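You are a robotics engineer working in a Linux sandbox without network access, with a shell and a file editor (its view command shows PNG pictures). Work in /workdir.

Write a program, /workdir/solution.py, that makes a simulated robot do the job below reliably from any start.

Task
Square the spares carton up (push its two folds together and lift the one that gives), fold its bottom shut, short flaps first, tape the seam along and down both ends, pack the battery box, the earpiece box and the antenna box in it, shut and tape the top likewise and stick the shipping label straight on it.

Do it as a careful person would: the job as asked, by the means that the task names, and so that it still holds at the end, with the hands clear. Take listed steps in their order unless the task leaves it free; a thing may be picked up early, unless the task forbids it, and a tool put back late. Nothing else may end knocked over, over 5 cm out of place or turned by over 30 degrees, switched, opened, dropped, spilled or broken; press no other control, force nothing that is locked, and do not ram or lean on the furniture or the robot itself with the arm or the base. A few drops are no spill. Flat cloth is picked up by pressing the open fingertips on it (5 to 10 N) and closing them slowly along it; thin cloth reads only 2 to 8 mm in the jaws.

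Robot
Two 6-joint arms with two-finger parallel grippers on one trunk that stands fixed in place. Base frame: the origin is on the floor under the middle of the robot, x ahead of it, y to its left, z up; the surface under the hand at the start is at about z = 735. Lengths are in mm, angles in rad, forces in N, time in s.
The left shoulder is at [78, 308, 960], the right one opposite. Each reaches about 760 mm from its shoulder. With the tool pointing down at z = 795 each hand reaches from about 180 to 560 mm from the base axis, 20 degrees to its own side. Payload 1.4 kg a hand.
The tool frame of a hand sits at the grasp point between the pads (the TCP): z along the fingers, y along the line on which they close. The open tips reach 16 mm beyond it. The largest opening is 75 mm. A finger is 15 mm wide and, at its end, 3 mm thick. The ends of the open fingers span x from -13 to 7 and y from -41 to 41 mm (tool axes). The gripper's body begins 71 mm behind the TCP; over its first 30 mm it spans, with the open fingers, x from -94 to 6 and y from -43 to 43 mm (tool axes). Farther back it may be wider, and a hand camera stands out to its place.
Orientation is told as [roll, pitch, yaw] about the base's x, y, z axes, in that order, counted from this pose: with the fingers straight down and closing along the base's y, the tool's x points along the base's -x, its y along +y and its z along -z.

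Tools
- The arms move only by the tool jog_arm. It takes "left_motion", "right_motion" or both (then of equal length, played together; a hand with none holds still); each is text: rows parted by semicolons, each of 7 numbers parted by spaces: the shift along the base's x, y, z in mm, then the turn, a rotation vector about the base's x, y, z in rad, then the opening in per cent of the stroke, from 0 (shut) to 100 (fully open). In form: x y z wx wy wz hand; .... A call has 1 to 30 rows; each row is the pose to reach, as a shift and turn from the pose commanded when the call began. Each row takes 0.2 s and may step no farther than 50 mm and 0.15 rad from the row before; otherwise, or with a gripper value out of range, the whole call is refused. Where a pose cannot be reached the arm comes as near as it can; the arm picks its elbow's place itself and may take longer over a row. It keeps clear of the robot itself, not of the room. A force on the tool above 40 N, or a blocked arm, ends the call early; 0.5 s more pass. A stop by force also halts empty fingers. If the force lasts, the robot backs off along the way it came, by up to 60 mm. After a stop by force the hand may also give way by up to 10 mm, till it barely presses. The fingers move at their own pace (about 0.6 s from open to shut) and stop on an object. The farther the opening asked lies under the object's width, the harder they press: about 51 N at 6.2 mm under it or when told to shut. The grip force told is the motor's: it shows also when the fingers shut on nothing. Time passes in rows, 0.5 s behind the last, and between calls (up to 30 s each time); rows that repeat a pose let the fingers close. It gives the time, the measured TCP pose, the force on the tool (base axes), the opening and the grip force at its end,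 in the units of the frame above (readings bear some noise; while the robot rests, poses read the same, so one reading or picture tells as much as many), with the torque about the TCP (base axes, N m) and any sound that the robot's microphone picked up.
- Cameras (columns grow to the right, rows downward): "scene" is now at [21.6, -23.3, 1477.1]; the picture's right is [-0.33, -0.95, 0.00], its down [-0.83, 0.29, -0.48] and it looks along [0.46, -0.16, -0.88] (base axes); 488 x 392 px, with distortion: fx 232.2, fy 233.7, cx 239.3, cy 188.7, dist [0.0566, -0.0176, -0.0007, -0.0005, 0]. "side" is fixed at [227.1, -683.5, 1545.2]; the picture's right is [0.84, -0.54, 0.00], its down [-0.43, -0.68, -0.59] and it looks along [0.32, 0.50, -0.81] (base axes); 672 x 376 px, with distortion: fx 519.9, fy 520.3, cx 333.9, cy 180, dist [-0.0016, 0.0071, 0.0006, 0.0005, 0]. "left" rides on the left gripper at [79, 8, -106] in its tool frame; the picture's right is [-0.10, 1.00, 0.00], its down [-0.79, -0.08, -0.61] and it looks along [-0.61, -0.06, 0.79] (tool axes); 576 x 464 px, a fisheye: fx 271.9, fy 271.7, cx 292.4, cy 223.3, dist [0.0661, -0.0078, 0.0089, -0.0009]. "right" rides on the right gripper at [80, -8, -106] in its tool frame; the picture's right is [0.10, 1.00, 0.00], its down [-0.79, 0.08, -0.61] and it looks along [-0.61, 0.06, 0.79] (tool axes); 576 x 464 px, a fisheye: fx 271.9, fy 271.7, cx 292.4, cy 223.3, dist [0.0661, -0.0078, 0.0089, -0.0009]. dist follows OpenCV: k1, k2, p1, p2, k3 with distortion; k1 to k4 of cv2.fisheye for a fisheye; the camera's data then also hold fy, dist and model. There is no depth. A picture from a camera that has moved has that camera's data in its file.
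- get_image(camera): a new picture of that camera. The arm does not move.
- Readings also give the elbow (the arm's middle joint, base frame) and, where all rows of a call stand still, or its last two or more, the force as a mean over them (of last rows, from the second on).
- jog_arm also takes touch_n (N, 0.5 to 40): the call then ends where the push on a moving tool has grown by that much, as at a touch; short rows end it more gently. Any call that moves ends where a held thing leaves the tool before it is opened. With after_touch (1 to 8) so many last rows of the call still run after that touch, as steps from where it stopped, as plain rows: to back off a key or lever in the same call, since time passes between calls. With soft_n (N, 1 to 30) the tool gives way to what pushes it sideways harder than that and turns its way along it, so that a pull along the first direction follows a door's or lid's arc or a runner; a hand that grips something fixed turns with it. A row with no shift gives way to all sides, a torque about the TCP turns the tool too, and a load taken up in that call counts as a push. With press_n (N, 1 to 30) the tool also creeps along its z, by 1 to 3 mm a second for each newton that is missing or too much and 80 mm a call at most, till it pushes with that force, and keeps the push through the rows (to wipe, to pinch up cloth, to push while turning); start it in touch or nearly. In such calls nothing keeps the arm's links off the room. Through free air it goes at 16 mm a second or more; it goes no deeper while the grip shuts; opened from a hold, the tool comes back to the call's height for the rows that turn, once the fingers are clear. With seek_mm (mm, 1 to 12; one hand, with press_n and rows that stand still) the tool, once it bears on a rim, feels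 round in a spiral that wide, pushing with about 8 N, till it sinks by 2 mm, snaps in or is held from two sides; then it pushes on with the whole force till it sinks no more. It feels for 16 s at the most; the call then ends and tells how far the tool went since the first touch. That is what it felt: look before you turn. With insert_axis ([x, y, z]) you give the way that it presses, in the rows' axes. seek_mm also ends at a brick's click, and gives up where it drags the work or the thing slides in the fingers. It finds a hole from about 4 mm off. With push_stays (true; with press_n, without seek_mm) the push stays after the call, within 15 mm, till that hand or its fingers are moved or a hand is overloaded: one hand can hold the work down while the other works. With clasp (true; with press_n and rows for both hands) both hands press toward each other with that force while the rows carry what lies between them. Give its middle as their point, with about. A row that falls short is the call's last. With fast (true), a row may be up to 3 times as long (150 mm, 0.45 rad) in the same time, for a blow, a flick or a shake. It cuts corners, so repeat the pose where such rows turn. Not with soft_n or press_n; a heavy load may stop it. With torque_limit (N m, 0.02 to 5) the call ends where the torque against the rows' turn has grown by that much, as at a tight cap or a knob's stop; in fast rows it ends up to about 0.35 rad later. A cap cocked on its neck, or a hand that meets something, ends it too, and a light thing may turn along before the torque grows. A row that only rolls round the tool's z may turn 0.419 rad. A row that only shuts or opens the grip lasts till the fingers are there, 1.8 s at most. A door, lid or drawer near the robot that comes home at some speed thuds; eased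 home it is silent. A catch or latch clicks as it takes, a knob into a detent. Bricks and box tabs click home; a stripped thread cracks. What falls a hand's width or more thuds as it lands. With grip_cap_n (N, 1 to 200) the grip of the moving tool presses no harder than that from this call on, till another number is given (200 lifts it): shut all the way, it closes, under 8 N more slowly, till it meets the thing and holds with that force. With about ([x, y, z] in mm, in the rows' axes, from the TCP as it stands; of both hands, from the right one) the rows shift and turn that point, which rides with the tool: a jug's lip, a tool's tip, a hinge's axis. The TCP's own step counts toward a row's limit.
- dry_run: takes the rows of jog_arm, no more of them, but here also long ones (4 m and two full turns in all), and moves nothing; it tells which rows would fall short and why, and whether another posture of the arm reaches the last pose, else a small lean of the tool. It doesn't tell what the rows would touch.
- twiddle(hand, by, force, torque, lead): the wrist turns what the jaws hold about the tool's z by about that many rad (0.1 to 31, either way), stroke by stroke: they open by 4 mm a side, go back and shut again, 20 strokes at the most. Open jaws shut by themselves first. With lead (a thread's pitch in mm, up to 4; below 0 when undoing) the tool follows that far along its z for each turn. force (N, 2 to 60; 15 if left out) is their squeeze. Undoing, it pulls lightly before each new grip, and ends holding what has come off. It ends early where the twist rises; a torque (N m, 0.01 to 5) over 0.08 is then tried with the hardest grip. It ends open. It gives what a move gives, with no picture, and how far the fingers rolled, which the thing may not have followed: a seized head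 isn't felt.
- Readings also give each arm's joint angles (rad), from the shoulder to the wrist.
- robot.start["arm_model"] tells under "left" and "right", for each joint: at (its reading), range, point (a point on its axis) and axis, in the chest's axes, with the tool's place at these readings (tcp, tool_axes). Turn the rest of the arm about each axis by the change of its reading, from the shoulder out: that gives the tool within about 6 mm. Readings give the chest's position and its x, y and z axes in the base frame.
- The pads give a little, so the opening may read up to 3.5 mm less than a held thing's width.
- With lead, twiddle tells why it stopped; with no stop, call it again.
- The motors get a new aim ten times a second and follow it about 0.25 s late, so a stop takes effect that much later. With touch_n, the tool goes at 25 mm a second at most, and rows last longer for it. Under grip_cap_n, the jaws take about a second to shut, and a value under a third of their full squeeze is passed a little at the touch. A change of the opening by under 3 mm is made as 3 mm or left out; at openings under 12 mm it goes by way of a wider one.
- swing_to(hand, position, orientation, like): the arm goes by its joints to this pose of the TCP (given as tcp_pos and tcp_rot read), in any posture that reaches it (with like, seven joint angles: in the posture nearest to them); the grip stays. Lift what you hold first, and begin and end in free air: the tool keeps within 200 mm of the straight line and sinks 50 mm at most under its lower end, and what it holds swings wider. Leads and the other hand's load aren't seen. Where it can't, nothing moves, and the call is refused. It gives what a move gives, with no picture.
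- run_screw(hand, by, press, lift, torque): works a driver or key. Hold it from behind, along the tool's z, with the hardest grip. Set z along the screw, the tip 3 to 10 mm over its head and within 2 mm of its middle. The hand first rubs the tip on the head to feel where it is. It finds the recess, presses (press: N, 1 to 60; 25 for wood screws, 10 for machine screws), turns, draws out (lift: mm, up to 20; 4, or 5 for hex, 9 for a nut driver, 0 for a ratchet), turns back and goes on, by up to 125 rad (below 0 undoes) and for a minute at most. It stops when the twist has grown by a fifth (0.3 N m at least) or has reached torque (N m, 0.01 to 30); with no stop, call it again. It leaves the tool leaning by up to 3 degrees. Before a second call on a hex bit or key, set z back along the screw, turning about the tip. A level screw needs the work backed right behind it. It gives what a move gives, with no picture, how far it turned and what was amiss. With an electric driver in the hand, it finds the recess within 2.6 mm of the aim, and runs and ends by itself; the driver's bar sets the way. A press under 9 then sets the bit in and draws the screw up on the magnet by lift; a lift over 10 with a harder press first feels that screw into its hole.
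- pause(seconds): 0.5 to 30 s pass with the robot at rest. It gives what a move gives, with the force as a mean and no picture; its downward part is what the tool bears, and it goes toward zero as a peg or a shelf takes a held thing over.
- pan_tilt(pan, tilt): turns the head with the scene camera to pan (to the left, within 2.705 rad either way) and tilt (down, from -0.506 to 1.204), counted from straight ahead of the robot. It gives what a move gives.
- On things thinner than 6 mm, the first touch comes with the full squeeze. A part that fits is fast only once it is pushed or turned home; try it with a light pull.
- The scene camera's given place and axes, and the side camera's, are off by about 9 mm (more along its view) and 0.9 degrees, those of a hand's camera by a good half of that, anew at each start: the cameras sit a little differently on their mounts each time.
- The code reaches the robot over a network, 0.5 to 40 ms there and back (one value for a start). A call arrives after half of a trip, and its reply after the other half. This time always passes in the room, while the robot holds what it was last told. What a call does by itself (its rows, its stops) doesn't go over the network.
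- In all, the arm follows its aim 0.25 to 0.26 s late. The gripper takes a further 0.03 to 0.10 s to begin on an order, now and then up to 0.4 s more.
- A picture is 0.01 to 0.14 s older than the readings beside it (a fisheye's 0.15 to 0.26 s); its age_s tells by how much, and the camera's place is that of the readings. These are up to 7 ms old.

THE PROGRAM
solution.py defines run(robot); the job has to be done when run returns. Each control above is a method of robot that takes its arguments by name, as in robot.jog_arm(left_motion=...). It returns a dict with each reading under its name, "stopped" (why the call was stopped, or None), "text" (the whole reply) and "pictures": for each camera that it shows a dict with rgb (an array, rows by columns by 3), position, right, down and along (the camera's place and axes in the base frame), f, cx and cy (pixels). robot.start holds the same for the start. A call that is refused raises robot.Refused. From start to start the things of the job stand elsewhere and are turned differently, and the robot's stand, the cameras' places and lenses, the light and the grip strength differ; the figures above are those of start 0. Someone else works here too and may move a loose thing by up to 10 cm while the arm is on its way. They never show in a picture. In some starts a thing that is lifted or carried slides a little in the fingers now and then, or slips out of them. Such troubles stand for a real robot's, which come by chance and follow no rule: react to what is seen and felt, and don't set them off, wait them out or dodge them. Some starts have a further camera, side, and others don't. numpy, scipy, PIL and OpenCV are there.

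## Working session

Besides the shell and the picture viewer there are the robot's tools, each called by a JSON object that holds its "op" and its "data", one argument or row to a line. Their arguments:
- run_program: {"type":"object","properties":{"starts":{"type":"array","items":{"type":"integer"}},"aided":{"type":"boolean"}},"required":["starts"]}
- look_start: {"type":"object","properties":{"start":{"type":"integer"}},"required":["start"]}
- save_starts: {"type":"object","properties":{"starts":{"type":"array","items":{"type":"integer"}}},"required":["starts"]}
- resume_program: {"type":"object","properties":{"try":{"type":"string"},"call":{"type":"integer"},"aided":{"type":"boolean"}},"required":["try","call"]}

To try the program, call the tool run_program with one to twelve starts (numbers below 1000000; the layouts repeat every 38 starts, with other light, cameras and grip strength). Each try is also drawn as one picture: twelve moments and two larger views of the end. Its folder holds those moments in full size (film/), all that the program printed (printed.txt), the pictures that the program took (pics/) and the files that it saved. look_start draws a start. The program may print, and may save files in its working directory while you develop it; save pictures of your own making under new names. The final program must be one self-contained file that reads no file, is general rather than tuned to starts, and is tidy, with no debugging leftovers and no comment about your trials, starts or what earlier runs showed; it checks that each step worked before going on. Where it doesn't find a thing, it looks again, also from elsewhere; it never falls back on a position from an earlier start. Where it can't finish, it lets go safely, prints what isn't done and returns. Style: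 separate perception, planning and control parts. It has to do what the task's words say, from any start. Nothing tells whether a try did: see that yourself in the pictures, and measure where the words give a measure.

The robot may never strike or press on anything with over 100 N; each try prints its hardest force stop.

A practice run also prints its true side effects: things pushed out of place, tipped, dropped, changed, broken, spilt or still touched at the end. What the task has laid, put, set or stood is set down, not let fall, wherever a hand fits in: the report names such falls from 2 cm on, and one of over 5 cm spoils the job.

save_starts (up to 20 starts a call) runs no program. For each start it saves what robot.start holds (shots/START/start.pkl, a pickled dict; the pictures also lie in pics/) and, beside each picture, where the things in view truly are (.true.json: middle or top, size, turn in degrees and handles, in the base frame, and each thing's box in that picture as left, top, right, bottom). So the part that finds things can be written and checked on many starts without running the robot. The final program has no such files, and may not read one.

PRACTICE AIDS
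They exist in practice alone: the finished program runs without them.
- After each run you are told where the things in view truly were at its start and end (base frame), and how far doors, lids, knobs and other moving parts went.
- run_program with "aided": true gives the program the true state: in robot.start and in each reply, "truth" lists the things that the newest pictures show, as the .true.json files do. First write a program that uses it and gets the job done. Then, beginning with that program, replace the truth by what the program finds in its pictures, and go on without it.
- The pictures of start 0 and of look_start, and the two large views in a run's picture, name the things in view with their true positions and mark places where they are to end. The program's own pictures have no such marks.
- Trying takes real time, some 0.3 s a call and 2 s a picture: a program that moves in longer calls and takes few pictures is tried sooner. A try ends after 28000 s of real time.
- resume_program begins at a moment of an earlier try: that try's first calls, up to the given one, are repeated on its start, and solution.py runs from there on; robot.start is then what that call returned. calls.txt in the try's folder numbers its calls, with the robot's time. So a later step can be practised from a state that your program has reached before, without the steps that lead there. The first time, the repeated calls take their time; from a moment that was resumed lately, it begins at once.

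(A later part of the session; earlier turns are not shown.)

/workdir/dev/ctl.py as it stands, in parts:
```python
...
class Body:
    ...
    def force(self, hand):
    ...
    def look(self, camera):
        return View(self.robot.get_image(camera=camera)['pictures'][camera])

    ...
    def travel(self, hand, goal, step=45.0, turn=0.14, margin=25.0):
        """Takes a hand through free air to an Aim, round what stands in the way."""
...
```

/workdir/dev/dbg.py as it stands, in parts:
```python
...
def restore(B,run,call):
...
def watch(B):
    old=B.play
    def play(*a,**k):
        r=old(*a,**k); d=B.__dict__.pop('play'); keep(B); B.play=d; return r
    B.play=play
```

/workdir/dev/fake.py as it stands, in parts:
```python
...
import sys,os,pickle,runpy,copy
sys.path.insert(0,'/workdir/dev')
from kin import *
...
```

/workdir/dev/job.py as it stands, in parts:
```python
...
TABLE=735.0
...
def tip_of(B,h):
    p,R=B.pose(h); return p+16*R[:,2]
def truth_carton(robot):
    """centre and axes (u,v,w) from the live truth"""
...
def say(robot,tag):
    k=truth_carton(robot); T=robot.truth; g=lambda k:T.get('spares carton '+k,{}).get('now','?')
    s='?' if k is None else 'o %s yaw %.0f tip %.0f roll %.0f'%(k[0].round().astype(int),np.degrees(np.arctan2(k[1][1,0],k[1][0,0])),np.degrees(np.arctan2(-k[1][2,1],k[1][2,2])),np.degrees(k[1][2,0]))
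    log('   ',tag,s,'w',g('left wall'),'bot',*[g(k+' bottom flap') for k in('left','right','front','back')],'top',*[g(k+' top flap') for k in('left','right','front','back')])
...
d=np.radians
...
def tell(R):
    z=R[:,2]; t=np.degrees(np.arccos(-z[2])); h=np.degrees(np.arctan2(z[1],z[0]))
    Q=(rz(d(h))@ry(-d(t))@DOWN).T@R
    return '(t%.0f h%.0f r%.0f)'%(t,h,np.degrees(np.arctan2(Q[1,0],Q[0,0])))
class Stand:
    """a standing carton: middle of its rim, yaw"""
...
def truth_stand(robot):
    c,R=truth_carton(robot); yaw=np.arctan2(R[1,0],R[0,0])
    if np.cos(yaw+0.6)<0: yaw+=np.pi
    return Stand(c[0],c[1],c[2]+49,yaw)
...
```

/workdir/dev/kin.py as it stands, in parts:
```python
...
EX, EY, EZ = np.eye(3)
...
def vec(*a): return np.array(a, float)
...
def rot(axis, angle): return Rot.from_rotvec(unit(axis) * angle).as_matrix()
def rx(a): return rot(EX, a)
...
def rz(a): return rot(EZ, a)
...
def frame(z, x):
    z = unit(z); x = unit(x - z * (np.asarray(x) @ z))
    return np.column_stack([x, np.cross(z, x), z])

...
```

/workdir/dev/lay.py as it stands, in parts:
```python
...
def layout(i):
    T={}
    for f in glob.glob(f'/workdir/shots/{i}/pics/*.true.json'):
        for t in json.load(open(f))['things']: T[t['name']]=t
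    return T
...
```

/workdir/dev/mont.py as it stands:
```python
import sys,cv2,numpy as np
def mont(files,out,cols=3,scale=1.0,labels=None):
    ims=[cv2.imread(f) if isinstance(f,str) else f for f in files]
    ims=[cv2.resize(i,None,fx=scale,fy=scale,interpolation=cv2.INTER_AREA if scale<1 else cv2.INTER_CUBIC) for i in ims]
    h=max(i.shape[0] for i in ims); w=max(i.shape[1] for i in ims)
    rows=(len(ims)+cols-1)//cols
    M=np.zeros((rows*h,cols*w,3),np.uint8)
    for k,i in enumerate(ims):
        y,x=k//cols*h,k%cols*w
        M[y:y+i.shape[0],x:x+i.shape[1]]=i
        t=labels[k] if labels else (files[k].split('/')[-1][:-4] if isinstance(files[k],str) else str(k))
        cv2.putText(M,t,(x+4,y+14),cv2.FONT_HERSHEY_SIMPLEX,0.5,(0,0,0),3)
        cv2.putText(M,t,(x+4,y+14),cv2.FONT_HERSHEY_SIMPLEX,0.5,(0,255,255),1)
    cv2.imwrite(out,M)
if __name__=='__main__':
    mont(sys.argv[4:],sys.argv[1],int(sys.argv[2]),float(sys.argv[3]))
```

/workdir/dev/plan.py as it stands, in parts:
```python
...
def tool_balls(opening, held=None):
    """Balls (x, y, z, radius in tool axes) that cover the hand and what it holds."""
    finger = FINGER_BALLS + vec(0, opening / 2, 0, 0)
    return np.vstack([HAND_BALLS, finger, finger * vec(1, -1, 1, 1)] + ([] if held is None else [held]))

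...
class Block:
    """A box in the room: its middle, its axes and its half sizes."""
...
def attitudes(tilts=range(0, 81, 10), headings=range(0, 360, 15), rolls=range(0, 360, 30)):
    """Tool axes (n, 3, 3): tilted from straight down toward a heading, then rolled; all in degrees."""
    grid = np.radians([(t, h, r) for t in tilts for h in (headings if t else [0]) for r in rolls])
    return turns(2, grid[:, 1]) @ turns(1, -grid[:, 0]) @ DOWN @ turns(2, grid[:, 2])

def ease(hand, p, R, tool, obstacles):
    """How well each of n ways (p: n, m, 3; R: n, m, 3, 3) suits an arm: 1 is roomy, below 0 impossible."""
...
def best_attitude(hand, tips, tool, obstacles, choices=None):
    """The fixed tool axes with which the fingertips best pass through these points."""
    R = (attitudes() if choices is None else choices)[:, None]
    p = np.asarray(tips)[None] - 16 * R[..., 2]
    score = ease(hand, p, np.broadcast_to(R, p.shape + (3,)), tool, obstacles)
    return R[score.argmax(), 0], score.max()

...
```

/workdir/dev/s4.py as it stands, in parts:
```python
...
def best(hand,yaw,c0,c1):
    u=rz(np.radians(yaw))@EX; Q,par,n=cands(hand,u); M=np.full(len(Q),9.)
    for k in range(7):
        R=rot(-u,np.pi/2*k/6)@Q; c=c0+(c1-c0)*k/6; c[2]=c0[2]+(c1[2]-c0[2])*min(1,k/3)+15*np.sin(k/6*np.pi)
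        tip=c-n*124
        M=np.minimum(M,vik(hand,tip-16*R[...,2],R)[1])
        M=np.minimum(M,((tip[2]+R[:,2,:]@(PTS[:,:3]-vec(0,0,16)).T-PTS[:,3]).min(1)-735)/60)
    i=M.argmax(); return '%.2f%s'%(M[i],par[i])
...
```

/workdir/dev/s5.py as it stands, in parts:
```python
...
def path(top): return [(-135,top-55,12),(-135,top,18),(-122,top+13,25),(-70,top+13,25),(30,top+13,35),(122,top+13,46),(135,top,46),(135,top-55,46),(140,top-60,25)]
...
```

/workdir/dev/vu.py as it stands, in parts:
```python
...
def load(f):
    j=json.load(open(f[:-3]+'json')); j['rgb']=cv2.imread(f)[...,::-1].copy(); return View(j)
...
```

{"op": "resume_program", "data": {
  "try": "062_start14",
  "call": 273,
  "aided": true
}}

```text
start 14: the program ran to its end; ended at 404 s after 20 calls; force stops 0; side effects: ship carton is still touched; ship carton back is still touched; picture: runs/064_start14/film.png
truly, at the start (base frame, mm): spares carton middle [450.0, -95.0, 737.0], turned -90.0 degrees; battery box middle [361.0, 78.0, 749.0], turned -26.0 degrees; spares carton inside top [405.0, -95.0, 823.0], turned -90.0 degrees; earpiece box middle [301.0, 179.0, 751.0], turned 46.0 degrees; antenna box middle [401.0, 253.0, 748.0], turned -83.0 degrees; shipping label middle [600.0, 150.0, 810.0], turned -90.0 degrees; spares carton front bottom flap middle [356.0, -95.0, 737.0], turned to 0.0 degrees (shut 90.0, open 0.0); spares carton left bottom flap middle [360.0, -60.0, 744.0], turned to 0.0 degrees (shut 90.0, open 0.0); spares carton back bottom flap middle [356.0, -265.0, 747.0], turned to 0.0 degrees (shut 90.0, open 0.0); spares carton left wall middle [450.0, -60.0, 744.0], turned to 2.0 degrees (shut 90.0, open 0.0); spares carton right bottom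 flap middle [360.0, -300.0, 740.0], turned to -0.0 degrees (shut 90.0, open 0.0); spares carton back wall middle [450.0, -265.0, 747.0], turned to 178.0 degrees (shut 90.0, open 0.0); spares carton right wall middle [450.0, -300.0, 740.0], turned to 2.0 degrees (shut 90.0, open 0.0); label feeder middle [626.0, 150.0, 772.0], turned -90.0 degrees; spares carton left top flap middle [540.0, -60.0, 744.0], turned to 0.0 degrees (shut 90.0, open 0.0); spares carton front top flap middle [544.0, -95.0, 737.0], turned to 0.0 degrees (shut 90.0, open 0.0)
truly, at the end (base frame, mm): spares carton middle [442.0, -165.0, 871.0], turned -38.0 degrees; battery box middle [359.0, 92.0, 749.0], turned -17.0 degrees; spares carton inside top [495.0, -97.0, 916.0], turned -38.0 degrees; earpiece box middle [301.0, 179.0, 751.0], turned 46.0 degrees; antenna box middle [401.0, 253.0, 748.0], turned -83.0 degrees; shipping label middle [600.0, 150.0, 810.0], turned -90.0 degrees; spares carton back wall middle [548.0, -28.0, 871.0], turned to 89.6 degrees (shut 90.0, open 0.0); spares carton front top flap middle [442.0, -165.0, 778.0], turned to 0.3 degrees (shut 90.0, open 0.0); spares carton back bottom flap middle [522.0, -62.0, 922.0], turned to 90.2 degrees (shut 90.0, open 0.0); spares carton back top flap middle [548.0, -28.0, 778.0], turned to 0.8 degrees (shut 90.0, open 0.0); spares carton front bottom flap middle [468.0, -131.0, 922.0], turned to 90.2 degrees (shut 90.0, open 0.0); spares carton left wall middle [399.0, -21.0, 871.0], turned to 90.4 degrees (shut 90.0, open 0.0); spares carton left bottom flap middle [433.0, -48.0, 918.0], turned to 90.0 degrees (shut 90.0, open 0.0); spares carton left top flap middle [400.0, -22.0, 782.0], turned to 1.2 degrees (shut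 90.0, open 0.0); spares carton right bottom flap middle [557.0, -145.0, 918.0], turned to 90.0 degrees (shut 90.0, open 0.0); label feeder middle [626.0, 150.0, 772.0], turned -90.0 degrees
truly, parts that move: spares carton front bottom flap turns from 90 (shut) to 0 (open) degrees: 0 at the start, 0 to 90.2 on the way, 90.2 at the end; spares carton left bottom flap turns from 90 (shut) to 0 (open) degrees: 0 at the start, 0 to 90 on the way, 90 at the end; spares carton back bottom flap turns from 90 (shut) to 0 (open) degrees: 0 at the start, 0 to 90.3 on the way, 90.2 at the end; spares carton left wall turns from 90 (shut) to 0 (open) degrees: 2 at the start, 2 to 90.4 on the way, 90.4 at the end; spares carton right bottom flap turns from 90 (shut) to 0 (open) degrees: -0 at the start, -0 to 90 on the way, 90 at the end; spares carton back wall turns from 90 (shut) to 0 (open) degrees: 178 at the start, 89.6 to 178 on the way, 89.6 at the end; spares carton right wall turns from 90 (shut) to 0 (open) degrees: 2 at the start, 2 to 90.4 on the way, 90.4 at the end; spares carton left top flap turns from 90 (shut) to 0 (open) degrees: 0 at the start, 0 to 1.2 on the way, 1.2 at the end
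```

```bash
cd /workdir; grep -v '^#' runs/064*/log.txt | cut -c1-200; cat runs/064*/printed.txt | tail -5
```

```text
restore err 0.19999999999998863
left (t65 h-95 r-15) 1.16 [-17.8 -65.7  73.3]
right (t50 h60 r15) 1.65 [-65.9  -2.2  75.2]
(0, 0, 0) [489.2 -97.5 871. ] 0 [-59.8  91.8 -46.2] [-0.4  0.1 -0. ] [-60.9 -93.1 -45.6] [-0.   0.7 -0.7]
(0, 0, 8) [489.5 -97.  872. ] -0 [-61.4  88.5 -44.7] [ 0.7 -7.6 -0.2] [-60.5 -91.2 -46.9] [-0.1  6.6  1.4]
(0, -25, 8) [490.6 -97.  871. ] 0 [-58.6  89.6 -62.8] [ 0.6 -8.2 -1.1] [-59.4 -90.2 -68.7] [-0.3  8.5 -0.3]
(0, 0, 8) [488.  -95.8 877. ] -0 [-63.8  87.4 -50.2] [ 0.5 -7.2  0.5] [-60.5 -91.8 -49.6] [-0.   5.2  3. ]
(0, 25, 8) [489.5 -96.  893. ] -9 [-63.8  87.1 -25.6] [ 0.6 -7.1  0.6] [-59.3 -91.6 -24.8] [-0.1  5.7  2.7]
(0, 50, 8) [487.5 -94.5 907. ] -18 [-63.5  87.7  -0.9] [ 0.4 -7.1  0.7] [-59.6 -91.6  -0.9] [-0.1  5.1  3. ]
(0, 0, 8) [492.  -96.2 881.2] -2 [-62.4  87.9 -42.8] [ 0.7 -7.9 -0.5] [-58.  -90.8 -44.1] [-0.3  8.9 -0.5]
(0, -25, 8) [494.9 -96.4 871. ] 0 [-59.2  89.4 -63.5] [ 0.7 -8.2 -1. ] [-56.3 -89.8 -68.5] [-0.3  9.  -0.7]
```

```bash
cd /workdir; cat > solution.py <<'E'
import sys,os
sys.path.insert(0,'/workdir/dev')
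from roll import *
def run(robot):
    robot=Spy(robot); B=Body(robot); restore(B,'052',273); watch(B)
    F=os.environ.get('FAKE')
    B.look('scene'); S=truth_stand(robot) if not F else Stand(489,-98,920,d(-41))
    B.room['carton']=[Block(S.o-92*EZ,S.R,(124,89,95))]
    things=[b for k,v in B.room.items() if k!='carton' for b in v]
    A=attitudes(range(20,91,5),range(-180,180,5),range(-180,180,10)); W={}; N={'left':S.a,'right':-S.a}
    for lo,hi in((.5,.6),(.36,.46)):
      for h in HANDS:
        T=S.o-126*N[h]-55*S.b-45*EZ; n=np.swapaxes(A,1,2)@N[h]
        R,sc=best_attitude(h,[T,T-25*EZ,T-25*N[h],T+30*EZ],tool_balls(0),things,A[(n[:,2]>lo)&(n[:,2]<hi)&(abs(n[:,0])<0.3)]); log(h,tell(R),'%.2f'%sc,R.T@N[h]*100)
        W[h]=T,R; B.point[h]=16*EZ; B.travel(h,tip(T-25*N[h],R,grip=0))
      def go(s,z,f=8):
        B.go(**{h:tip(W[h][0]+s*S.b+z*EZ,W[h][1],grip=0,push=f*N[h]) for h in HANDS},step=8,ramp=2.5)
        B.look('scene')
        if F: return
        c,R=truth_carton(robot); T=truth_stand(robot)
        log((s,z,f),c,'%.0f'%np.degrees(np.arctan2(-R[2,1],R[2,2])),*[x for h in HANDS for x in(S.R.T@(tip_of(B,h)-S.o),S.R.T@B.force(h))])
      go(0,0,0); go(0,0); go(0,-25); go(0,0); go(0,25); go(0,0); B.look('side'); go(0,0,0)
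      B.go(**{h:tip(W[h][0]-30*N[h],W[h][1]) for h in HANDS})
E
python3 dev/fake.py 052 273 | tail -3; grep -v '^#' /tmp/fk/log.txt | tail -12
```

```text
restore err 0.0
left (t35 h-70 r-110) 1.65 [-21.1 -83.9  50.2]
right (t60 h85 r-150) 0.67 [-15.  -84.8  50.9]
left (t25 h-70 r-110) 1.65 [-18.4 -91.1  37. ]
right (t60 h75 r0) 1.40 [-21.9  89.9  38. ]Traceback (most recent call last):
  File "/workdir/dev/fake.py", line 44, in <module>
    runpy.run_path('/workdir/solution.py')['run'](Fake(st)); print('fake ok')
    ~~~~~~~~~~~~~~~~~~~~~~~~~~~~~~~~~~~~~~~~~~~~~^^^^^^^^^^
  File "/workdir/solution.py", line 15, in run
    W[h]=T,R; B.point[h]=16*EZ; B.travel(h,tip(T-25*N[h],R,grip=0))
                                ~~~~~~~~^^^^^^^^^^^^^^^^^^^^^^^^^^^
  File "/workdir/dev/ctl.py", line 133, in travel
    return self.play({hand: [Aim(*fk(hand, a), goal.grip, NONE) for a in joints]})
           ~~~~~~~~~^^^^^^^^^^^^^^^^^^^^^^^^^^^^^^^^^^^^^^^^^^^^^^^^^^^^^^^^^^^^^^
  File "/workdir/dev/dbg.py", line 57, in play
    r=old(*a,**k); d=B.__dict__.pop('play'); keep(B); B.play=d; return r
  File "/workdir/dev/ctl.py", line 68, in play
    goal = {h: self.command(h, now[h]) for h in aims}
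               ~~~~~~~~~~~~^^^^^^^^^^^
  File "/workdir/dev/ctl.py", line 55, in command
    raise RuntimeError('%s out of reach %s %s %.2f' % (hand, aim.p, np.degrees(a), margin))
RuntimeError: right out of reach [ 600.5 -247.7  870. ] [-11.5  75.8 -57.7  62.9 -58.4  47.8] -0.01
```

```bash
cd /workdir; sed -i 's/for lo,hi in((.5,.6),(.36,.46)):/for lo,hi in((.5,.6),):/' solution.py; python3 dev/fake.py 052 273 | tail -3
```

```text
fake ok
```

{"op": "resume_program", "data": {
  "try": "062_start14",
  "call": 273,
  "aided": true
}}

```text
start 14: the program ran to its end; ended at 401 s after 19 calls; force stops 0; side effects: none; picture: runs/065_start14/film.png
truly, at the start (base frame, mm): spares carton middle [450.0, -95.0, 737.0], turned -90.0 degrees; battery box middle [361.0, 78.0, 749.0], turned -26.0 degrees; spares carton inside top [405.0, -95.0, 823.0], turned -90.0 degrees; earpiece box middle [301.0, 179.0, 751.0], turned 46.0 degrees; antenna box middle [401.0, 253.0, 748.0], turned -83.0 degrees; shipping label middle [600.0, 150.0, 810.0], turned -90.0 degrees; spares carton front bottom flap middle [356.0, -95.0, 737.0], turned to 0.0 degrees (shut 90.0, open 0.0); spares carton left bottom flap middle [360.0, -60.0, 744.0], turned to 0.0 degrees (shut 90.0, open 0.0); spares carton back bottom flap middle [356.0, -265.0, 747.0], turned to 0.0 degrees (shut 90.0, open 0.0); spares carton left wall middle [450.0, -60.0, 744.0], turned to 2.0 degrees (shut 90.0, open 0.0); spares carton right bottom flap middle [360.0, -300.0, 740.0], turned to -0.0 degrees (shut 90.0, open 0.0); spares carton back wall middle [450.0, -265.0, 747.0], turned to 178.0 degrees (shut 90.0, open 0.0); spares carton right wall middle [450.0, -300.0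, 740.0], turned to 2.0 degrees (shut 90.0, open 0.0); label feeder middle [626.0, 150.0, 772.0], turned -90.0 degrees; spares carton left top flap middle [540.0, -60.0, 744.0], turned to 0.0 degrees (shut 90.0, open 0.0); spares carton front top flap middle [544.0, -95.0, 737.0], turned to 0.0 degrees (shut 90.0, open 0.0)
truly, at the end (base frame, mm): spares carton middle [428.0, -165.0, 871.0], turned -42.0 degrees; battery box middle [359.0, 92.0, 749.0], turned -17.0 degrees; spares carton inside top [485.0, -100.0, 916.0], turned -42.0 degrees; earpiece box middle [301.0, 179.0, 751.0], turned 46.0 degrees; antenna box middle [401.0, 253.0, 748.0], turned -83.0 degrees; shipping label middle [600.0, 150.0, 810.0], turned -90.0 degrees; spares carton right wall middle [576.0, -181.0, 871.0], turned to 90.4 degrees (shut 90.0, open 0.0); spares carton left wall middle [394.0, -18.0, 871.0], turned to 90.4 degrees (shut 90.0, open 0.0); spares carton left bottom flap middle [427.0, -47.0, 918.0], turned to 90.0 degrees (shut 90.0, open 0.0); spares carton right bottom flap middle [543.0, -152.0, 918.0], turned to 90.0 degrees (shut 90.0, open 0.0); spares carton right top flap middle [576.0, -181.0, 782.0], turned to -0.0 degrees (shut 90.0, open 0.0); spares carton left top flap middle [395.0, -19.0, 782.0], turned to 1.2 degrees (shut 90.0, open 0.0); spares carton front bottom flap middle [456.0, -133.0, 922.0], turned to 90.2 degrees (shut 90.0, open 0.0); spares carton back bottom flap middle [514.0, -67.0, 922.0], turned to 90.2 degrees (shut 90.0, open 0.0); spares carton front top flap middle [428.0, -165.0, 778.0], turned to 0.1 degrees (shut 90.0, open 0.0); spares carton back wall middle [542.0, -35.0, 871.0], turned to 89.6 degrees (shut 90.0, open 0.0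)
truly, parts that move: spares carton front bottom flap turns from 90 (shut) to 0 (open) degrees: 0 at the start, 0 to 90.2 on the way, 90.2 at the end; spares carton left bottom flap turns from 90 (shut) to 0 (open) degrees: 0 at the start, 0 to 90 on the way, 90 at the end; spares carton back bottom flap turns from 90 (shut) to 0 (open) degrees: 0 at the start, 0 to 90.3 on the way, 90.2 at the end; spares carton left wall turns from 90 (shut) to 0 (open) degrees: 2 at the start, 2 to 90.4 on the way, 90.4 at the end; spares carton right bottom flap turns from 90 (shut) to 0 (open) degrees: -0 at the start, -0 to 90 on the way, 90 at the end; spares carton back wall turns from 90 (shut) to 0 (open) degrees: 178 at the start, 89.6 to 178 on the way, 89.6 at the end; spares carton right wall turns from 90 (shut) to 0 (open) degrees: 2 at the start, 2 to 90.4 on the way, 90.4 at the end; spares carton left top flap turns from 90 (shut) to 0 (open) degrees: 0 at the start, 0 to 1.2 on the way, 1.2 at the end
```

```bash
cd /workdir; grep -v '^#' runs/065*/log.txt | cut -c1-200; cat runs/065*/printed.txt | tail -5
```

```text
restore err 0.19999999999998863
left (t35 h-70 r-110) 1.65 [-21.  -83.9  50.2]
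right (t60 h85 r-150) 0.67 [-15.  -84.7  51. ]
(0, 0, 0) [488.2 -97.5 871. ] 90 [-126.4  -54.9  -44.5] [-0.2 -0.2 -0.1] [127.4 -55.5 -48.2] [-0.3 -0.2  0.5]
(0, 0, 8) [488.2 -97.8 871. ] 90 [-122.9  -52.1  -43.4] [ 7.6 -0.5 -0.1] [124.9 -55.2 -49.6] [-8.1 -0.8  0.9]
(0, -25, 8) [490.8 -99.8 871. ] 90 [-118.5  -55.1  -52.1] [10.9 -2.4 -4.5] [129.  -51.6 -55.2] [-9.  -0.7 -1.7]
(0, 0, 8) [486. -98. 874.] 91 [-124.5  -54.4  -46.6] [6.9 0.8 0.8] [123.5 -55.7 -51.1] [-7.6 -0.7  0.6]
(0, 25, 8) [486.5 -97.  888. ] 102 [-124.4  -53.9  -22.3] [6.6 0.8 1. ] [123.7 -55.7 -26.9] [-7.7 -0.8  0.7]
(0, 0, 8) [488. -98. 879.] 94 [-122.7  -54.3  -39.6] [ 8.9 -0.7 -1.3] [125.  -54.6 -44.4] [-7.9 -0.2 -0. ]
(0, 0, 0) [485.  -99.8 871. ] 90 [-128.   -55.3  -46.4] [0.  0.1 0.1] [126.8 -56.3 -46.4] [-0.1  0.4  0. ]
```

```bash
cd /workdir
cat dev/lay.py; python3 - <<'E'
import sys; sys.path.insert(0,'dev')
from lay import *
import json,glob,pickle
for i in range(38):
    T={}
    for f in glob.glob('shots/%d/pics/*.true.json'%i):
        j=json.load(open(f)); j=j if isinstance(j,list) else j.get('things',j)
        for t in j: T[t['name']]=t
    g=lambda k:('%4d %4d %4d'%(*T[k].get('centre',T[k].get('top'))[:2],T[k].get('yaw',0))) if k in T else ' '*14
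    st=pickle.load(open('shots/%d/start.pkl'%i,'rb'))
    print('%2d'%i,'|'.join(g(k) for k in('spares carton','label feeder','red tape gun','battery box','earpiece box','antenna box')),'S' if 'side' in st['pictures'] else '')
print([k for k in T])
E
```

```text
import json,glob,numpy as np
def layout(i):
    T={}
    for f in glob.glob(f'/workdir/shots/{i}/pics/*.true.json'):
        for t in json.load(open(f))['things']: T[t['name']]=t
    return T
if __name__=='__main__':
  for i in range(38):
    T=layout(i); g=lambda k:('%4d %4d %4d'%(*T[k]['centre'][:2],T[k].get('yaw',0)) if k in T else '      ?       ')
    print('%2d'%i,'|'.join(g(k) for k in('spares carton','label feeder','red tape gun','battery box','earpiece box','antenna box')))
 0               |              |              | 464  -25    2| 484  137  156| 388  114 -113 S
 1               |              |              | 393   47  164| 531  100  120| 410  171  145 S
 2  469 -236  -99|              |              | 399  -10  -22| 375  135  -84| 530  -31 -146 S
 3  537 -185  -95|              |              | 631   -2    3| 654  159 -179| 502  131  165 S
 4  378  -79  -73|              |              | 313  308  -88| 397  179  120| 423  290  -28 S
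 5  450 -145  -90| 626  100  -90|              | 317  175 -114| 499   41 -142| 459  160   20 S
 6  471 -204  -91|              |              | 416   49  176| 546  -18  176| 567  146  -29 S
 7  516 -115  -98|              |              | 405   62   -1| 508  115  -28| 386  197   42 S
 8  450 -195  -90| 626   50  -90|              | 331   51   -3| 438   29   89| 401  153 -157 S
 9  425 -102  -66|              | 494 -480   19| 307  153  -84| 514  145   52| 501  250  180 S
10  500 -145  -90|              |              | 395   60    0| 520   89   39| 380  157  -27 S
11  474 -201  -92| 662   10  -88|              | 440  -18  174| 542   96   19| 455   97 -101 S
12  461 -180 -105|              |              | 496   35   48| 590  124   93| 365   77  159 S
13  488 -232 -110|              |              | 403   66  146| 523    9 -160| 650  102   -4 S
14  450  -95  -90| 626  150  -90|              | 361   78  -26| 301  179   46| 401  253  -83 S
15  408 -106   -5| 617  274 -105|              | 398  149 -104| 457  266   28| 347  303   59 S
16  371 -128  -64|              |              | 467  142  -66| 465  250  -78| 334  143   19 S
17  443 -152 -105|              |              | 332   86  -59| 467   72   -9| 459  176 -180 S
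18  515 -261  -92|              |              | 454  -61  -18| 604  -65  -56| 442   84  110 S
19  421 -137  -84|              |              | 276   40 -165| 465   57   20| 415  178  -32 S
20  418 -141  -83|              |              | 487  196  176| 365   75   65| 625  212   32 S
21  405 -264  -59|              | 515 -600   15| 372  123  168| 294  -25  -20| 491  -24  107 S
22  389 -172  -84|              |              | 391   19  104| 530  144  -97| 401  154  104 S
23  400  -95  -90| 576  150  -90| 414 -516   10| 295  110    0| 443   87  -73| 368  259    5 S
24  450 -195  -90|              |              | 461  121 -107| 509  -30   95| 310  107  128 S
25  384 -200  -78|              | 486 -557    4| 434  163  146| 438    7  -88| 310   36  -66 S
26  500 -195  -90|              |              | 347   57   64| 548  -11 -172| 541  149  157 S
27  400 -195  -90|              |              | 413   -3 -147| 492  173    6| 275  130  -44 S
28  432 -117  -75|              |              | 319  130 -111| 474   83  -88| 442  235 -121 S
29  474  -96  -81|              |              | 420  120   82| 531  117   64| 405  250   76 S
30  378 -159  -68|              |              | 296  178  -69| 503   56 -156| 541  182   -9 S
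31  511 -139  -90|              |              | 592  181   49| 577   54 -124| 447   90   91 S
32  455  -82  -75|              |              | 412  124  -50| 558  122  125| 470  230   18 S
33  500 -245  -90|              |              | 371  110   52| 551  -76   65| 493   76  120 S
34  447 -221  -91|              |              | 378    4  106| 489   42   53| 380  157  142 S
35  360  -89  -82| 666  153 -106|              | 339  114  107| 393  228   94| 500  185   65 S
36  421 -185  -78|              |              | 314  139  -75| 420   17 -120| 461  172   36 S
37  340 -128  -86|              |              | 299  106   27| 467  172   49| 343  222 -161 S
['spares carton', 'battery box', 'spares carton inside', 'earpiece box', 'antenna box', 'shipping label', 'spares carton left wall', 'spares carton left bottom flap', 'spares carton front bottom flap', 'spares carton left top flap', 'spares carton front top flap', 'spares carton back wall', 'spares carton back bottom flap', 'spares carton back top flap', 'spares carton right wall', 'spares carton right bottom flap']
```

```bash
cd /workdir; python3 - <<'E'
import sys; sys.path.insert(0,'dev')
from lay import *
print(' | '.join('%d: %d %d %d'%(i,*layout(i)['shipping label']['centre'][:2],layout(i)['shipping label']['yaw']) for i in range(38) if 'shipping label' in layout(i)))
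print(layout(23)['shipping label'],layout(23)['label feeder'],layout(23)['red tape gun'],layout(23)['battery box'],sep='\n')
E
python3 dev/mont.py v/a.png 3 0.9 shots/{27,12,21,3,15,37}/pics/000_scene.png
```

```text
0: 650 50 -90 | 1: 673 112 -71 | 2: 665 59 -88 | 3: 776 73 -72 | 4: 558 172 -64 | 5: 600 100 -90 | 6: 679 94 -89 | 7: 688 81 -109 | 8: 600 50 -90 | 9: 639 116 -74 | 10: 650 100 -90 | 11: 636 9 -88 | 12: 603 3 -95 | 13: 654 -9 -105 | 14: 600 150 -90 | 15: 592 280 -105 | 16: 638 123 -70 | 17: 628 126 -61 | 18: 718 52 -73 | 19: 576 100 -69 | 20: 577 85 -102 | 21: 626 75 -86 | 22: 634 22 -104 | 23: 550 150 -90 | 24: 600 50 -90 | 25: 594 106 -94 | 26: 650 50 -90 | 27: 550 50 -90 | 28: 645 165 -118 | 29: 672 184 -61 | 30: 608 64 -103 | 31: 727 145 -81 | 32: 674 203 -104 | 33: 650 0 -90 | 34: 611 47 -66 | 35: 641 160 -106 | 36: 598 159 -95 | 37: 602 131 -108
{'name': 'shipping label', 'centre': [550.0, 150.0, 810.0], 'size': [76.0, 114.0, 0.0], 'yaw': -90.0, 'tilt': 0, 'foot_top_z': [809.0, 811.0], 'box': [128, 274, 162, 299]}
{'name': 'label feeder', 'centre': [576.0, 150.0, 772.0], 'size': [120.0, 118.0, 75.0], 'yaw': -90.0, 'tilt': 0, 'foot_top_z': [735.0, 810.0], 'box': [127, 258, 178, 304]}
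{'name': 'red tape gun', 'centre': [414.0, -516.0, 764.0], 'size': [307.0, 125.0, 58.0], 'yaw': 10.0, 'tilt': 0, 'foot_top_z': [735.0, 793.0], 'handles': [[325.0, -549.0, 764.0]], 'box': [-43, 211, 14, 290]}
{'name': 'battery box', 'centre': [295.0, 110.0, 749.0], 'size': [90.0, 52.0, 28.0], 'yaw': 0.0, 'tilt': 0, 'foot_top_z': [735.0, 763.0], 'box': [61, 136, 121, 200]}
```

View /workdir/v/a.png

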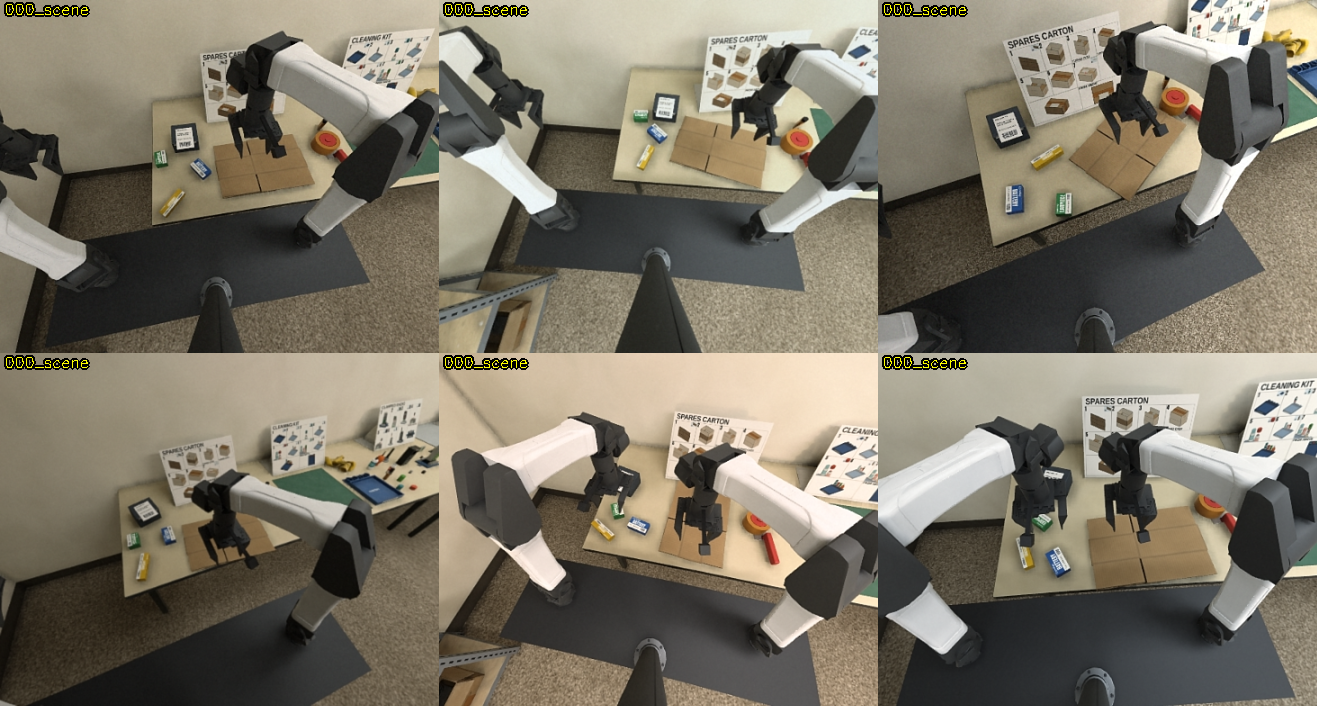

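```bash
cd /workdir; cat > dev/roll.py <<'E'
from tape import *
SG={'left':1,'right':-1}
CLASP=vec(0,-62,57.5)      # from the middle of the 177 x 185 end of the carton that stands on its flaps
def roll_frames(S,goal,yaw1):
    """(clasped point, carton axes, roll, downward push)"""
    yaw0=np.arctan2(S.a[1],S.a[0]); b=rz(yaw1)@EY
    p0=vec(*S.o[:2],0)-62*S.b; p1=vec(*goal,0)-88*b
    def height(a): return TABLE+max(-(rx(-d(a))@(vec(0,y,z)-CLASP))[2] for y in(-88.5,88.5) for z in(-92.5,92.5))
    out=[]
    for a,k,fw,up,f in((0,0,0,0,0),(12,0,0,0,0),(25,0,0,0,0),(45,.2,0,8,0),(62,.6,0,16,0),(64,1,-20,8,0),(64,1,-15,0,0),(72,1,10,0,0),(81,1,15,0,.5),(90,1,0,0,1),
                       (90,1,0,0,2.5),(100,1,26,0,2.5),(112,1,58,0,2.5),(124,1,90,0,2),(136,1,118,0,1),(150,1,138,0,.5),(165,1,148,0,0),(180,1,150,0,0)):
        out.append((p0+(p1-p0)*k+fw*b+EZ*(height(a)+up),rz(yaw0+(yaw1-yaw0)*k)@rx(-d(a)),a,f))
    return out
def clasp_plan(frames,hand,obstacles):
    sign=SG[hand]; n0=frames[0][1][:,0]*sign
    R0=np.array([rot(n0,d(c))@frame(n0*nz-EZ*np.sqrt(1-nz*nz),np.cross(EZ,n0))@rz(d(r)) for c in range(-90,91,10) for nz in(.5,.58) for r in(-20,-10,0,10,20,160,170,180,190,200)])
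    tool=tool_balls(0); body=np.delete(tool,[6,7,10,11],0); best=(-9,)
    for rho in(0,.15,.3,-.15):
        R=np.stack([rot(C[:,0],-rho*d(a))@rz(np.arctan2(np.cross(n0*sign,C[:,0])[2],n0*sign@C[:,0]))@R0 for _,C,a,_ in frames],1)
        T=np.array([p-sign*126*C[:,0] for p,C,_,_ in frames]); P=T-13*R[...,2]
        sc=ease(hand,P,R,tool,obstacles)
        out=(16-body[:,2])*(R0[:,:,2]@n0)[:,None]-(R0[:,:,:2].transpose(0,2,1)@n0)@body[:,:2].T-body[:,3]
        sc=np.minimum(sc,(out.min(-1)+18)/12)
        i=sc.argmax()
        if sc[i]>best[0]: best=sc[i],P[i],R[i]; txt='%s %.2f %s %s %s'%(rho,sc[i],tell(R[i,0]),tell(R[i,-1]),R0[i].T@n0*100)
    log('clasp',hand,txt)
    return best
def roll_over(robot,B,S,goal,yaw1,f=10):
    F=roll_frames(S,goal,yaw1); things=[b for k,v in B.room.items() if k!='carton' and 'box' not in k for b in v]
    B.room['carton']=[Block(S.o-92*EZ,S.R,(124,89,95))]
    W={h:clasp_plan(F,h,things)[1:] for h in HANDS}
    for h in HANDS:
        P,R=W[h]; B.point[h]=13*EZ; B.travel(h,Aim(P[0]-SG[h]*25*S.a,R[0],0))
    step=lambda i,f=f:{h:Aim(W[h][0][i],W[h][1][i],0,SG[h]*f*F[i][1][:,0]-F[i][3]*EZ) for h in HANDS}
    B.go(**step(0,0),step=8); B.go(**step(0),ramp=2.5); ok=True
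    for i in range(1,len(F)):
        B.go(**step(i),step=12,turn=0.05); B.look('scene'); say(robot,F[i][2]); g=[F[0][1].T@B.force(h)*0+rz(yaw1).T@B.force(h) for h in HANDS]; log((F[i][0]-F[i][1]@CLASP+F[i][1]@EZ*43).round(),*g)
        if min(abs(x[0]) for x in g)<2.5 and not os.environ.get('FAKE'): ok=False; break
    B.go(**step(i,0),ramp=4); B.go(**{h:Aim(W[h][0][i]-SG[h]*30*F[i][1][:,0]+20*EZ) for h in HANDS},step=15); B.look('scene'); say(robot,'end')
    for h in HANDS: B.point[h]=NONE
    return ok
E
cat > solution.py <<'E'
import sys,os
sys.path.insert(0,'/workdir/dev')
from roll import *
def run(robot):
    robot=Spy(robot); B=Body(robot); restore(B,'052',273); watch(B)
    F=os.environ.get('FAKE')
    B.look('scene'); S=truth_stand(robot) if not F else Stand(489,-98,920,d(-41))
    roll_over(robot,B,S,(475,-125),d(-55)); B.look('side')
E
python3 dev/fake.py 052 273 | tail -3; grep -v '^#' /tmp/fk/log.txt | head -4
```

```text
fake ok
restore err 0.0
clasp left -0.15 1.17 (t35 h-41 r-80) (t43 h-22 r-39) [-14.1 -80.2  58. ]
clasp right 0.15 0.76 (t73 h81 r-10) (t51 h75 r8) [-29.6  81.4  50. ]
    12 o [489 -98 871] yaw -41 tip 90 roll 0 w 90.4 bot 90.0 90.0 90.2 90.3 top 1.2 -0.0 -0.0 0.9
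```

{"op": "resume_program", "data": {
  "try": "062_start14",
  "call": 273,
  "aided": true
}}

```text
start 14: the program ran to its end; ended at 419 s after 43 calls; force stops 0; side effects: none; picture: runs/066_start14/film.png
truly, at the start (base frame, mm): spares carton middle [450.0, -95.0, 737.0], turned -90.0 degrees; battery box middle [361.0, 78.0, 749.0], turned -26.0 degrees; spares carton inside top [405.0, -95.0, 823.0], turned -90.0 degrees; earpiece box middle [301.0, 179.0, 751.0], turned 46.0 degrees; antenna box middle [401.0, 253.0, 748.0], turned -83.0 degrees; shipping label middle [600.0, 150.0, 810.0], turned -90.0 degrees; spares carton front bottom flap middle [356.0, -95.0, 737.0], turned to 0.0 degrees (shut 90.0, open 0.0); spares carton left bottom flap middle [360.0, -60.0, 744.0], turned to 0.0 degrees (shut 90.0, open 0.0); spares carton back bottom flap middle [356.0, -265.0, 747.0], turned to 0.0 degrees (shut 90.0, open 0.0); spares carton left wall middle [450.0, -60.0, 744.0], turned to 2.0 degrees (shut 90.0, open 0.0); spares carton right bottom flap middle [360.0, -300.0, 740.0], turned to -0.0 degrees (shut 90.0, open 0.0); spares carton back wall middle [450.0, -265.0, 747.0], turned to 178.0 degrees (shut 90.0, open 0.0); spares carton right wall middle [450.0, -300.0, 740.0], turned to 2.0 degrees (shut 90.0, open 0.0); label feeder middle [626.0, 150.0, 772.0], turned -90.0 degrees; spares carton left top flap middle [540.0, -60.0, 744.0], turned to 0.0 degrees (shut 90.0, open 0.0); spares carton front top flap middle [544.0, -95.0, 737.0], turned to 0.0 degrees (shut 90.0, open 0.0)
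truly, at the end (base frame, mm): spares carton middle [522.0, -91.0, 910.0], turned -54.0 degrees; battery box middle [359.0, 92.0, 749.0], turned -17.0 degrees; earpiece box middle [301.0, 179.0, 751.0], turned 46.0 degrees; antenna box middle [401.0, 253.0, 748.0], turned -83.0 degrees; shipping label middle [600.0, 150.0, 810.0], turned -90.0 degrees; spares carton left wall middle [449.0, 7.0, 824.0], turned to 90.2 degrees (shut 90.0, open 0.0); spares carton right wall middle [594.0, -189.0, 823.0], turned to 90.2 degrees (shut 90.0, open 0.0); spares carton left bottom flap middle [513.0, 0.0, 823.0], turned to 89.9 degrees (shut 90.0, open 0.0); spares carton right bottom flap middle [606.0, -127.0, 824.0], turned to 89.9 degrees (shut 90.0, open 0.0); spares carton right top flap middle [521.0, -243.0, 824.0], turned to -0.0 degrees (shut 90.0, open 0.0); spares carton left top flap middle [377.0, -47.0, 824.0], turned to 1.2 degrees (shut 90.0, open 0.0); spares carton back wall middle [521.0, -91.0, 737.0], turned to 89.8 degrees (shut 90.0, open 0.0); spares carton back bottom flap middle [562.0, -61.0, 780.0], turned to 90.2 degrees (shut 90.0, open 0.0); spares carton front bottom flap middle [562.0, -62.0, 867.0], turned to 90.2 degrees (shut 90.0, open 0.0); spares carton back top flap middle [446.0, -146.0, 737.0], turned to 0.9 degrees (shut 90.0, open 0.0); spares carton front top flap middle [446.0, -147.0, 910.0], turned to 0.0 degrees (shut 90.0, open 0.0)
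truly, parts that move: spares carton front bottom flap turns from 90 (shut) to 0 (open) degrees: 0 at the start, 0 to 90.2 on the way, 90.2 at the end; spares carton left bottom flap turns from 90 (shut) to 0 (open) degrees: 0 at the start, 0 to 90 on the way, 89.9 at the end; spares carton back bottom flap turns from 90 (shut) to 0 (open) degrees: 0 at the start, 0 to 90.3 on the way, 90.2 at the end; spares carton left wall turns from 90 (shut) to 0 (open) degrees: 2 at the start, 2 to 90.4 on the way, 90.2 at the end; spares carton right bottom flap turns from 90 (shut) to 0 (open) degrees: -0 at the start, -0 to 90 on the way, 89.9 at the end; spares carton back wall turns from 90 (shut) to 0 (open) degrees: 178 at the start, 89.6 to 178 on the way, 89.8 at the end; spares carton right wall turns from 90 (shut) to 0 (open) degrees: 2 at the start, 2 to 90.4 on the way, 90.2 at the end; spares carton left top flap turns from 90 (shut) to 0 (open) degrees: 0 at the start, 0 to 1.2 on the way, 1.2 at the end
```

```bash
cd /workdir; grep -v '^#' runs/066*/log.txt | sed 's/ w 9.*top/ top/' | paste -sd' ' | sed 's/     /\n/g' | cut -c1-200; grep -E "STOP|\{" runs/066*/log.txt | cut -c1-200; cat runs/066*/printed.txt | tail -5
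```

```text
restore err 0.19999999999998863 clasp left -0.15 1.17 (t35 h-41 r-80) (t43 h-22 r-39) [-14.1 -80.2  58. ] clasp right 0.15 0.76 (t73 h81 r-10) (t51 h75 r8) [-29.6  81.4  50. ]
12 o [ 486 -100  885] yaw -41 tip 99 roll 0 top 1.2 -0.0 -0.0 0.9 [ 486. -101.  886.] [7.5 2.9 2.2] [-9.2 -3.   1.1]
25 o [ 481 -106  896] yaw -41 tip 113 roll 1 top 1.2 -0.0 -0.0 0.9 [ 481. -107.  895.] [8.7 2.6 0.9] [-9.4 -2.5  0.7]
45 o [ 440 -148  891] yaw -41 tip 167 roll 1 top 1.2 -0.0 -0.0 0.9 [ 462. -127.  901.] [8.5 2.4 1.4] [-8.9 -3.4  1.4]
62 o [ 433 -151  892] yaw -47 tip 155 roll 1 top 1.2 -0.0 -0.0 0.9 [ 433. -153.  893.] [9.3 1.3 1. ] [-9.  -2.1  1.3]
64 o [ 400 -174  884] yaw -54 tip 155 roll 0 top 1.2 -0.0 -0.0 0.9 [ 398. -179.  882.] [10.7 -0.2 -0.5] [-9.4 -0.2  1.2]
64 o [ 403 -174  878] yaw -53 tip 154 roll 1 top 1.2 -0.0 -0.0 0.9 [ 402. -176.  874.] [10.7 -0.  -0.6] [-10.1  -0.    0.3]
72 o [ 420 -163  866] yaw -53 tip 159 roll 1 top 1.2 -0.0 -0.0 1.0 [ 416. -167.  861.] [10.1  0.1 -0.3] [-9.8  0.5 -0.2]
81 o [ 415 -165  848] yaw -53 tip 169 roll 0 top 1.2 -0.0 -0.0 1.0 [ 411. -170.  844.] [10.5  0.2 -0.9] [-9.9  0.4 -0.3]
90 o [ 394 -176  825] yaw -54 tip 179 roll 0 top 1.2 -0.0 -0.0 1.0 [ 391. -184.  824.] [10.2 -0.2 -1.1] [-9.5  0.7 -0. ]
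90 o [ 394 -176  824] yaw -55 tip -180 roll -0 top 1.2 -0.0 -0.0 1.0 [ 391. -184.  824.] [ 9.9 -0.4 -2.2] [-9.5  0.5 -0.8]
100 o [ 411 -163  824] yaw -53 tip 180 roll 0 top 1.2 -0.0 -0.0 1.0 [ 404. -175.  831.] [ 8.7  0.3 -0.6] [-9.  -0.1 -0.2]
112 o [ 436 -144  824] yaw -54 tip -180 roll -0 top 1.2 -0.0 -0.0 0.9 [ 420. -163.  836.] [ 9.7  0.4 -1.5] [-8.9 -0.3 -0.8]
124 o [ 466 -130  824] yaw -52 tip -180 roll -0 top 1.2 -0.0 -0.0 0.9 [ 438. -151.  836.] [10.3  0.8 -2.4] [-9.7  0.2 -2.3]
136 o [ 491 -122  828] yaw -50 tip -175 roll 0 top 1.2 -0.0 -0.0 0.9 [ 455. -139.  832.] [13.3  1.5 -5.7] [-10.2   0.3  -4.1]
150 o [ 515 -112  824] yaw -52 tip -180 roll -0 top 1.2 -0.0 0.0 0.9 [ 466. -131.  822.] [11.5  1.  -3.8] [-10.8   1.9  -6. ]
165 o [ 526 -104  824] yaw -53 tip -180 roll -0 top 1.2 -0.0 0.0 0.9 [ 472. -127.  806.] [11.6  0.8 -3.8] [-10.8   3.5  -8.9]
180 o [ 530 -102  823] yaw -53 tip -180 roll -0 top 1.2 -0.0 0.0 0.9 [ 475. -125.  784.] [11.5  0.7 -3.9] [-10.6   4.1 -12.1]
end o [522 -91 824] yaw -54 tip -180 roll -0 top 1.2 -0.0 0.0 0.9
```

```bash
cd /workdir; python3 - <<'E'
s=open('dev/roll.py').read()
s=s.replace("CLASP=vec(0,-62,57.5)","CLASP=vec(0,-66,72.5)").replace("p0=vec(*S.o[:2],0)-62*S.b; p1=vec(*goal,0)-88*b","p0=vec(*S.o[:2],0)-66*S.b; p1=vec(*goal,0)-44*b")
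i=s.index("((0,0,0,0,0)"); j=s.index(":\n        out.append")
s=s[:i]+"""((0,0,0,0,0),(12,0,0,0,0),(25,0,0,0,0),(40,.2,0,3,0),(56,.6,0,14,0),(56,1,-40,10,0),(57,1,-35,0,0),(66,1,-5,0,0),(78,1,5,0,.5),(90,1,0,0,1.5),
                       (90,1,0,0,4),(100,1,27,0,4),(110,1,54,0,4),(120,1,78,0,3),(135,1,98,0,1),(150,1,108,0,.5),(165,1,110,0,0),(180,1,110,0,0))"""+s[j:]
open('dev/roll.py','w').write(s)
E
python3 dev/fake.py 052 273 | tail -3; grep -v '^#' /tmp/fk/log.txt | head -3
```

```text
fake ok
restore err 0.0
clasp left 0 0.70 (t48 h7 r-11) (t48 h-7 r-11) [-29.6 -81.4  50. ]
clasp right 0.15 0.54 (t73 h81 r-10) (t51 h75 r8) [-29.6  81.4  50. ]
```

{"op": "resume_program", "data": {
  "try": "066_start14",
  "call": 273,
  "aided": true
}}

```text
start 14: the program ran to its end; ended at 419 s after 43 calls; force stops 0; side effects: none; picture: runs/067_start14/film.png
truly, at the start (base frame, mm): spares carton middle [450.0, -95.0, 737.0], turned -90.0 degrees; battery box middle [361.0, 78.0, 749.0], turned -26.0 degrees; spares carton inside top [405.0, -95.0, 823.0], turned -90.0 degrees; earpiece box middle [301.0, 179.0, 751.0], turned 46.0 degrees; antenna box middle [401.0, 253.0, 748.0], turned -83.0 degrees; shipping label middle [600.0, 150.0, 810.0], turned -90.0 degrees; spares carton front bottom flap middle [356.0, -95.0, 737.0], turned to 0.0 degrees (shut 90.0, open 0.0); spares carton left bottom flap middle [360.0, -60.0, 744.0], turned to 0.0 degrees (shut 90.0, open 0.0); spares carton back bottom flap middle [356.0, -265.0, 747.0], turned to 0.0 degrees (shut 90.0, open 0.0); spares carton left wall middle [450.0, -60.0, 744.0], turned to 2.0 degrees (shut 90.0, open 0.0); spares carton right bottom flap middle [360.0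, -300.0, 740.0], turned to -0.0 degrees (shut 90.0, open 0.0); spares carton back wall middle [450.0, -265.0, 747.0], turned to 178.0 degrees (shut 90.0, open 0.0); spares carton right wall middle [450.0, -300.0, 740.0], turned to 2.0 degrees (shut 90.0, open 0.0); label feeder middle [626.0, 150.0, 772.0], turned -90.0 degrees; spares carton left top flap middle [540.0, -60.0, 744.0], turned to 0.0 degrees (shut 90.0, open 0.0); spares carton front top flap middle [544.0, -95.0, 737.0], turned to 0.0 degrees (shut 90.0, open 0.0)
truly, at the end (base frame, mm): spares carton middle [507.0, -105.0, 787.0], turned -58.0 degrees; battery box middle [359.0, 92.0, 749.0], turned -17.0 degrees; spares carton inside top [433.0, -151.0, 743.0], turned -58.0 degrees; earpiece box middle [301.0, 179.0, 751.0], turned 46.0 degrees; antenna box middle [401.0, 253.0, 748.0], turned -83.0 degrees; shipping label middle [600.0, 150.0, 810.0], turned -90.0 degrees; spares carton left wall middle [368.0, -47.0, 787.0], turned to 90.4 degrees (shut 90.0, open 0.0); spares carton right wall middle [498.0, -254.0, 787.0], turned to 90.4 degrees (shut 90.0, open 0.0); spares carton left bottom flap middle [391.0, -84.0, 741.0], turned to 89.9 degrees (shut 90.0, open 0.0); spares carton left top flap middle [369.0, -48.0, 877.0], turned to 1.3 degrees (shut 90.0, open 0.0); spares carton right bottom flap middle [475.0, -217.0, 741.0], turned to 89.9 degrees (shut 90.0, open 0.0); spares carton right top flap middle [497.0, -253.0, 877.0], turned to 1.5 degrees (shut 90.0, open 0.0); spares carton front bottom flap middle [470.0, -128.0, 737.0], turned to 90.2 degrees (shut 90.0, open 0.0); spares carton front top flap middle [506.0, -106.0, 881.0], turned to 1.4 degrees (shut 90.0, open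 0.0); leaflet middle [834.0, -180.0, 868.0], turned -90.0 degrees; spares carton back bottom flap middle [396.0, -173.0, 737.0], turned to 90.2 degrees (shut 90.0, open 0.0)
truly, parts that move: spares carton front bottom flap turns from 90 (shut) to 0 (open) degrees: 0 at the start, 0 to 90.2 on the way, 90.2 at the end; spares carton left bottom flap turns from 90 (shut) to 0 (open) degrees: 0 at the start, 0 to 90 on the way, 89.9 at the end; spares carton back bottom flap turns from 90 (shut) to 0 (open) degrees: 0 at the start, 0 to 90.3 on the way, 90.2 at the end; spares carton left wall turns from 90 (shut) to 0 (open) degrees: 2 at the start, 2 to 90.4 on the way, 90.4 at the end; spares carton right bottom flap turns from 90 (shut) to 0 (open) degrees: -0 at the start, -0 to 90 on the way, 89.9 at the end; spares carton back wall turns from 90 (shut) to 0 (open) degrees: 178 at the start, 89.6 to 178 on the way, 89.6 at the end; spares carton right wall turns from 90 (shut) to 0 (open) degrees: 2 at the start, 2 to 90.4 on the way, 90.4 at the end; spares carton left top flap turns from 90 (shut) to 0 (open) degrees: 0 at the start, 0 to 6.4 on the way, 1.3 at the end
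```

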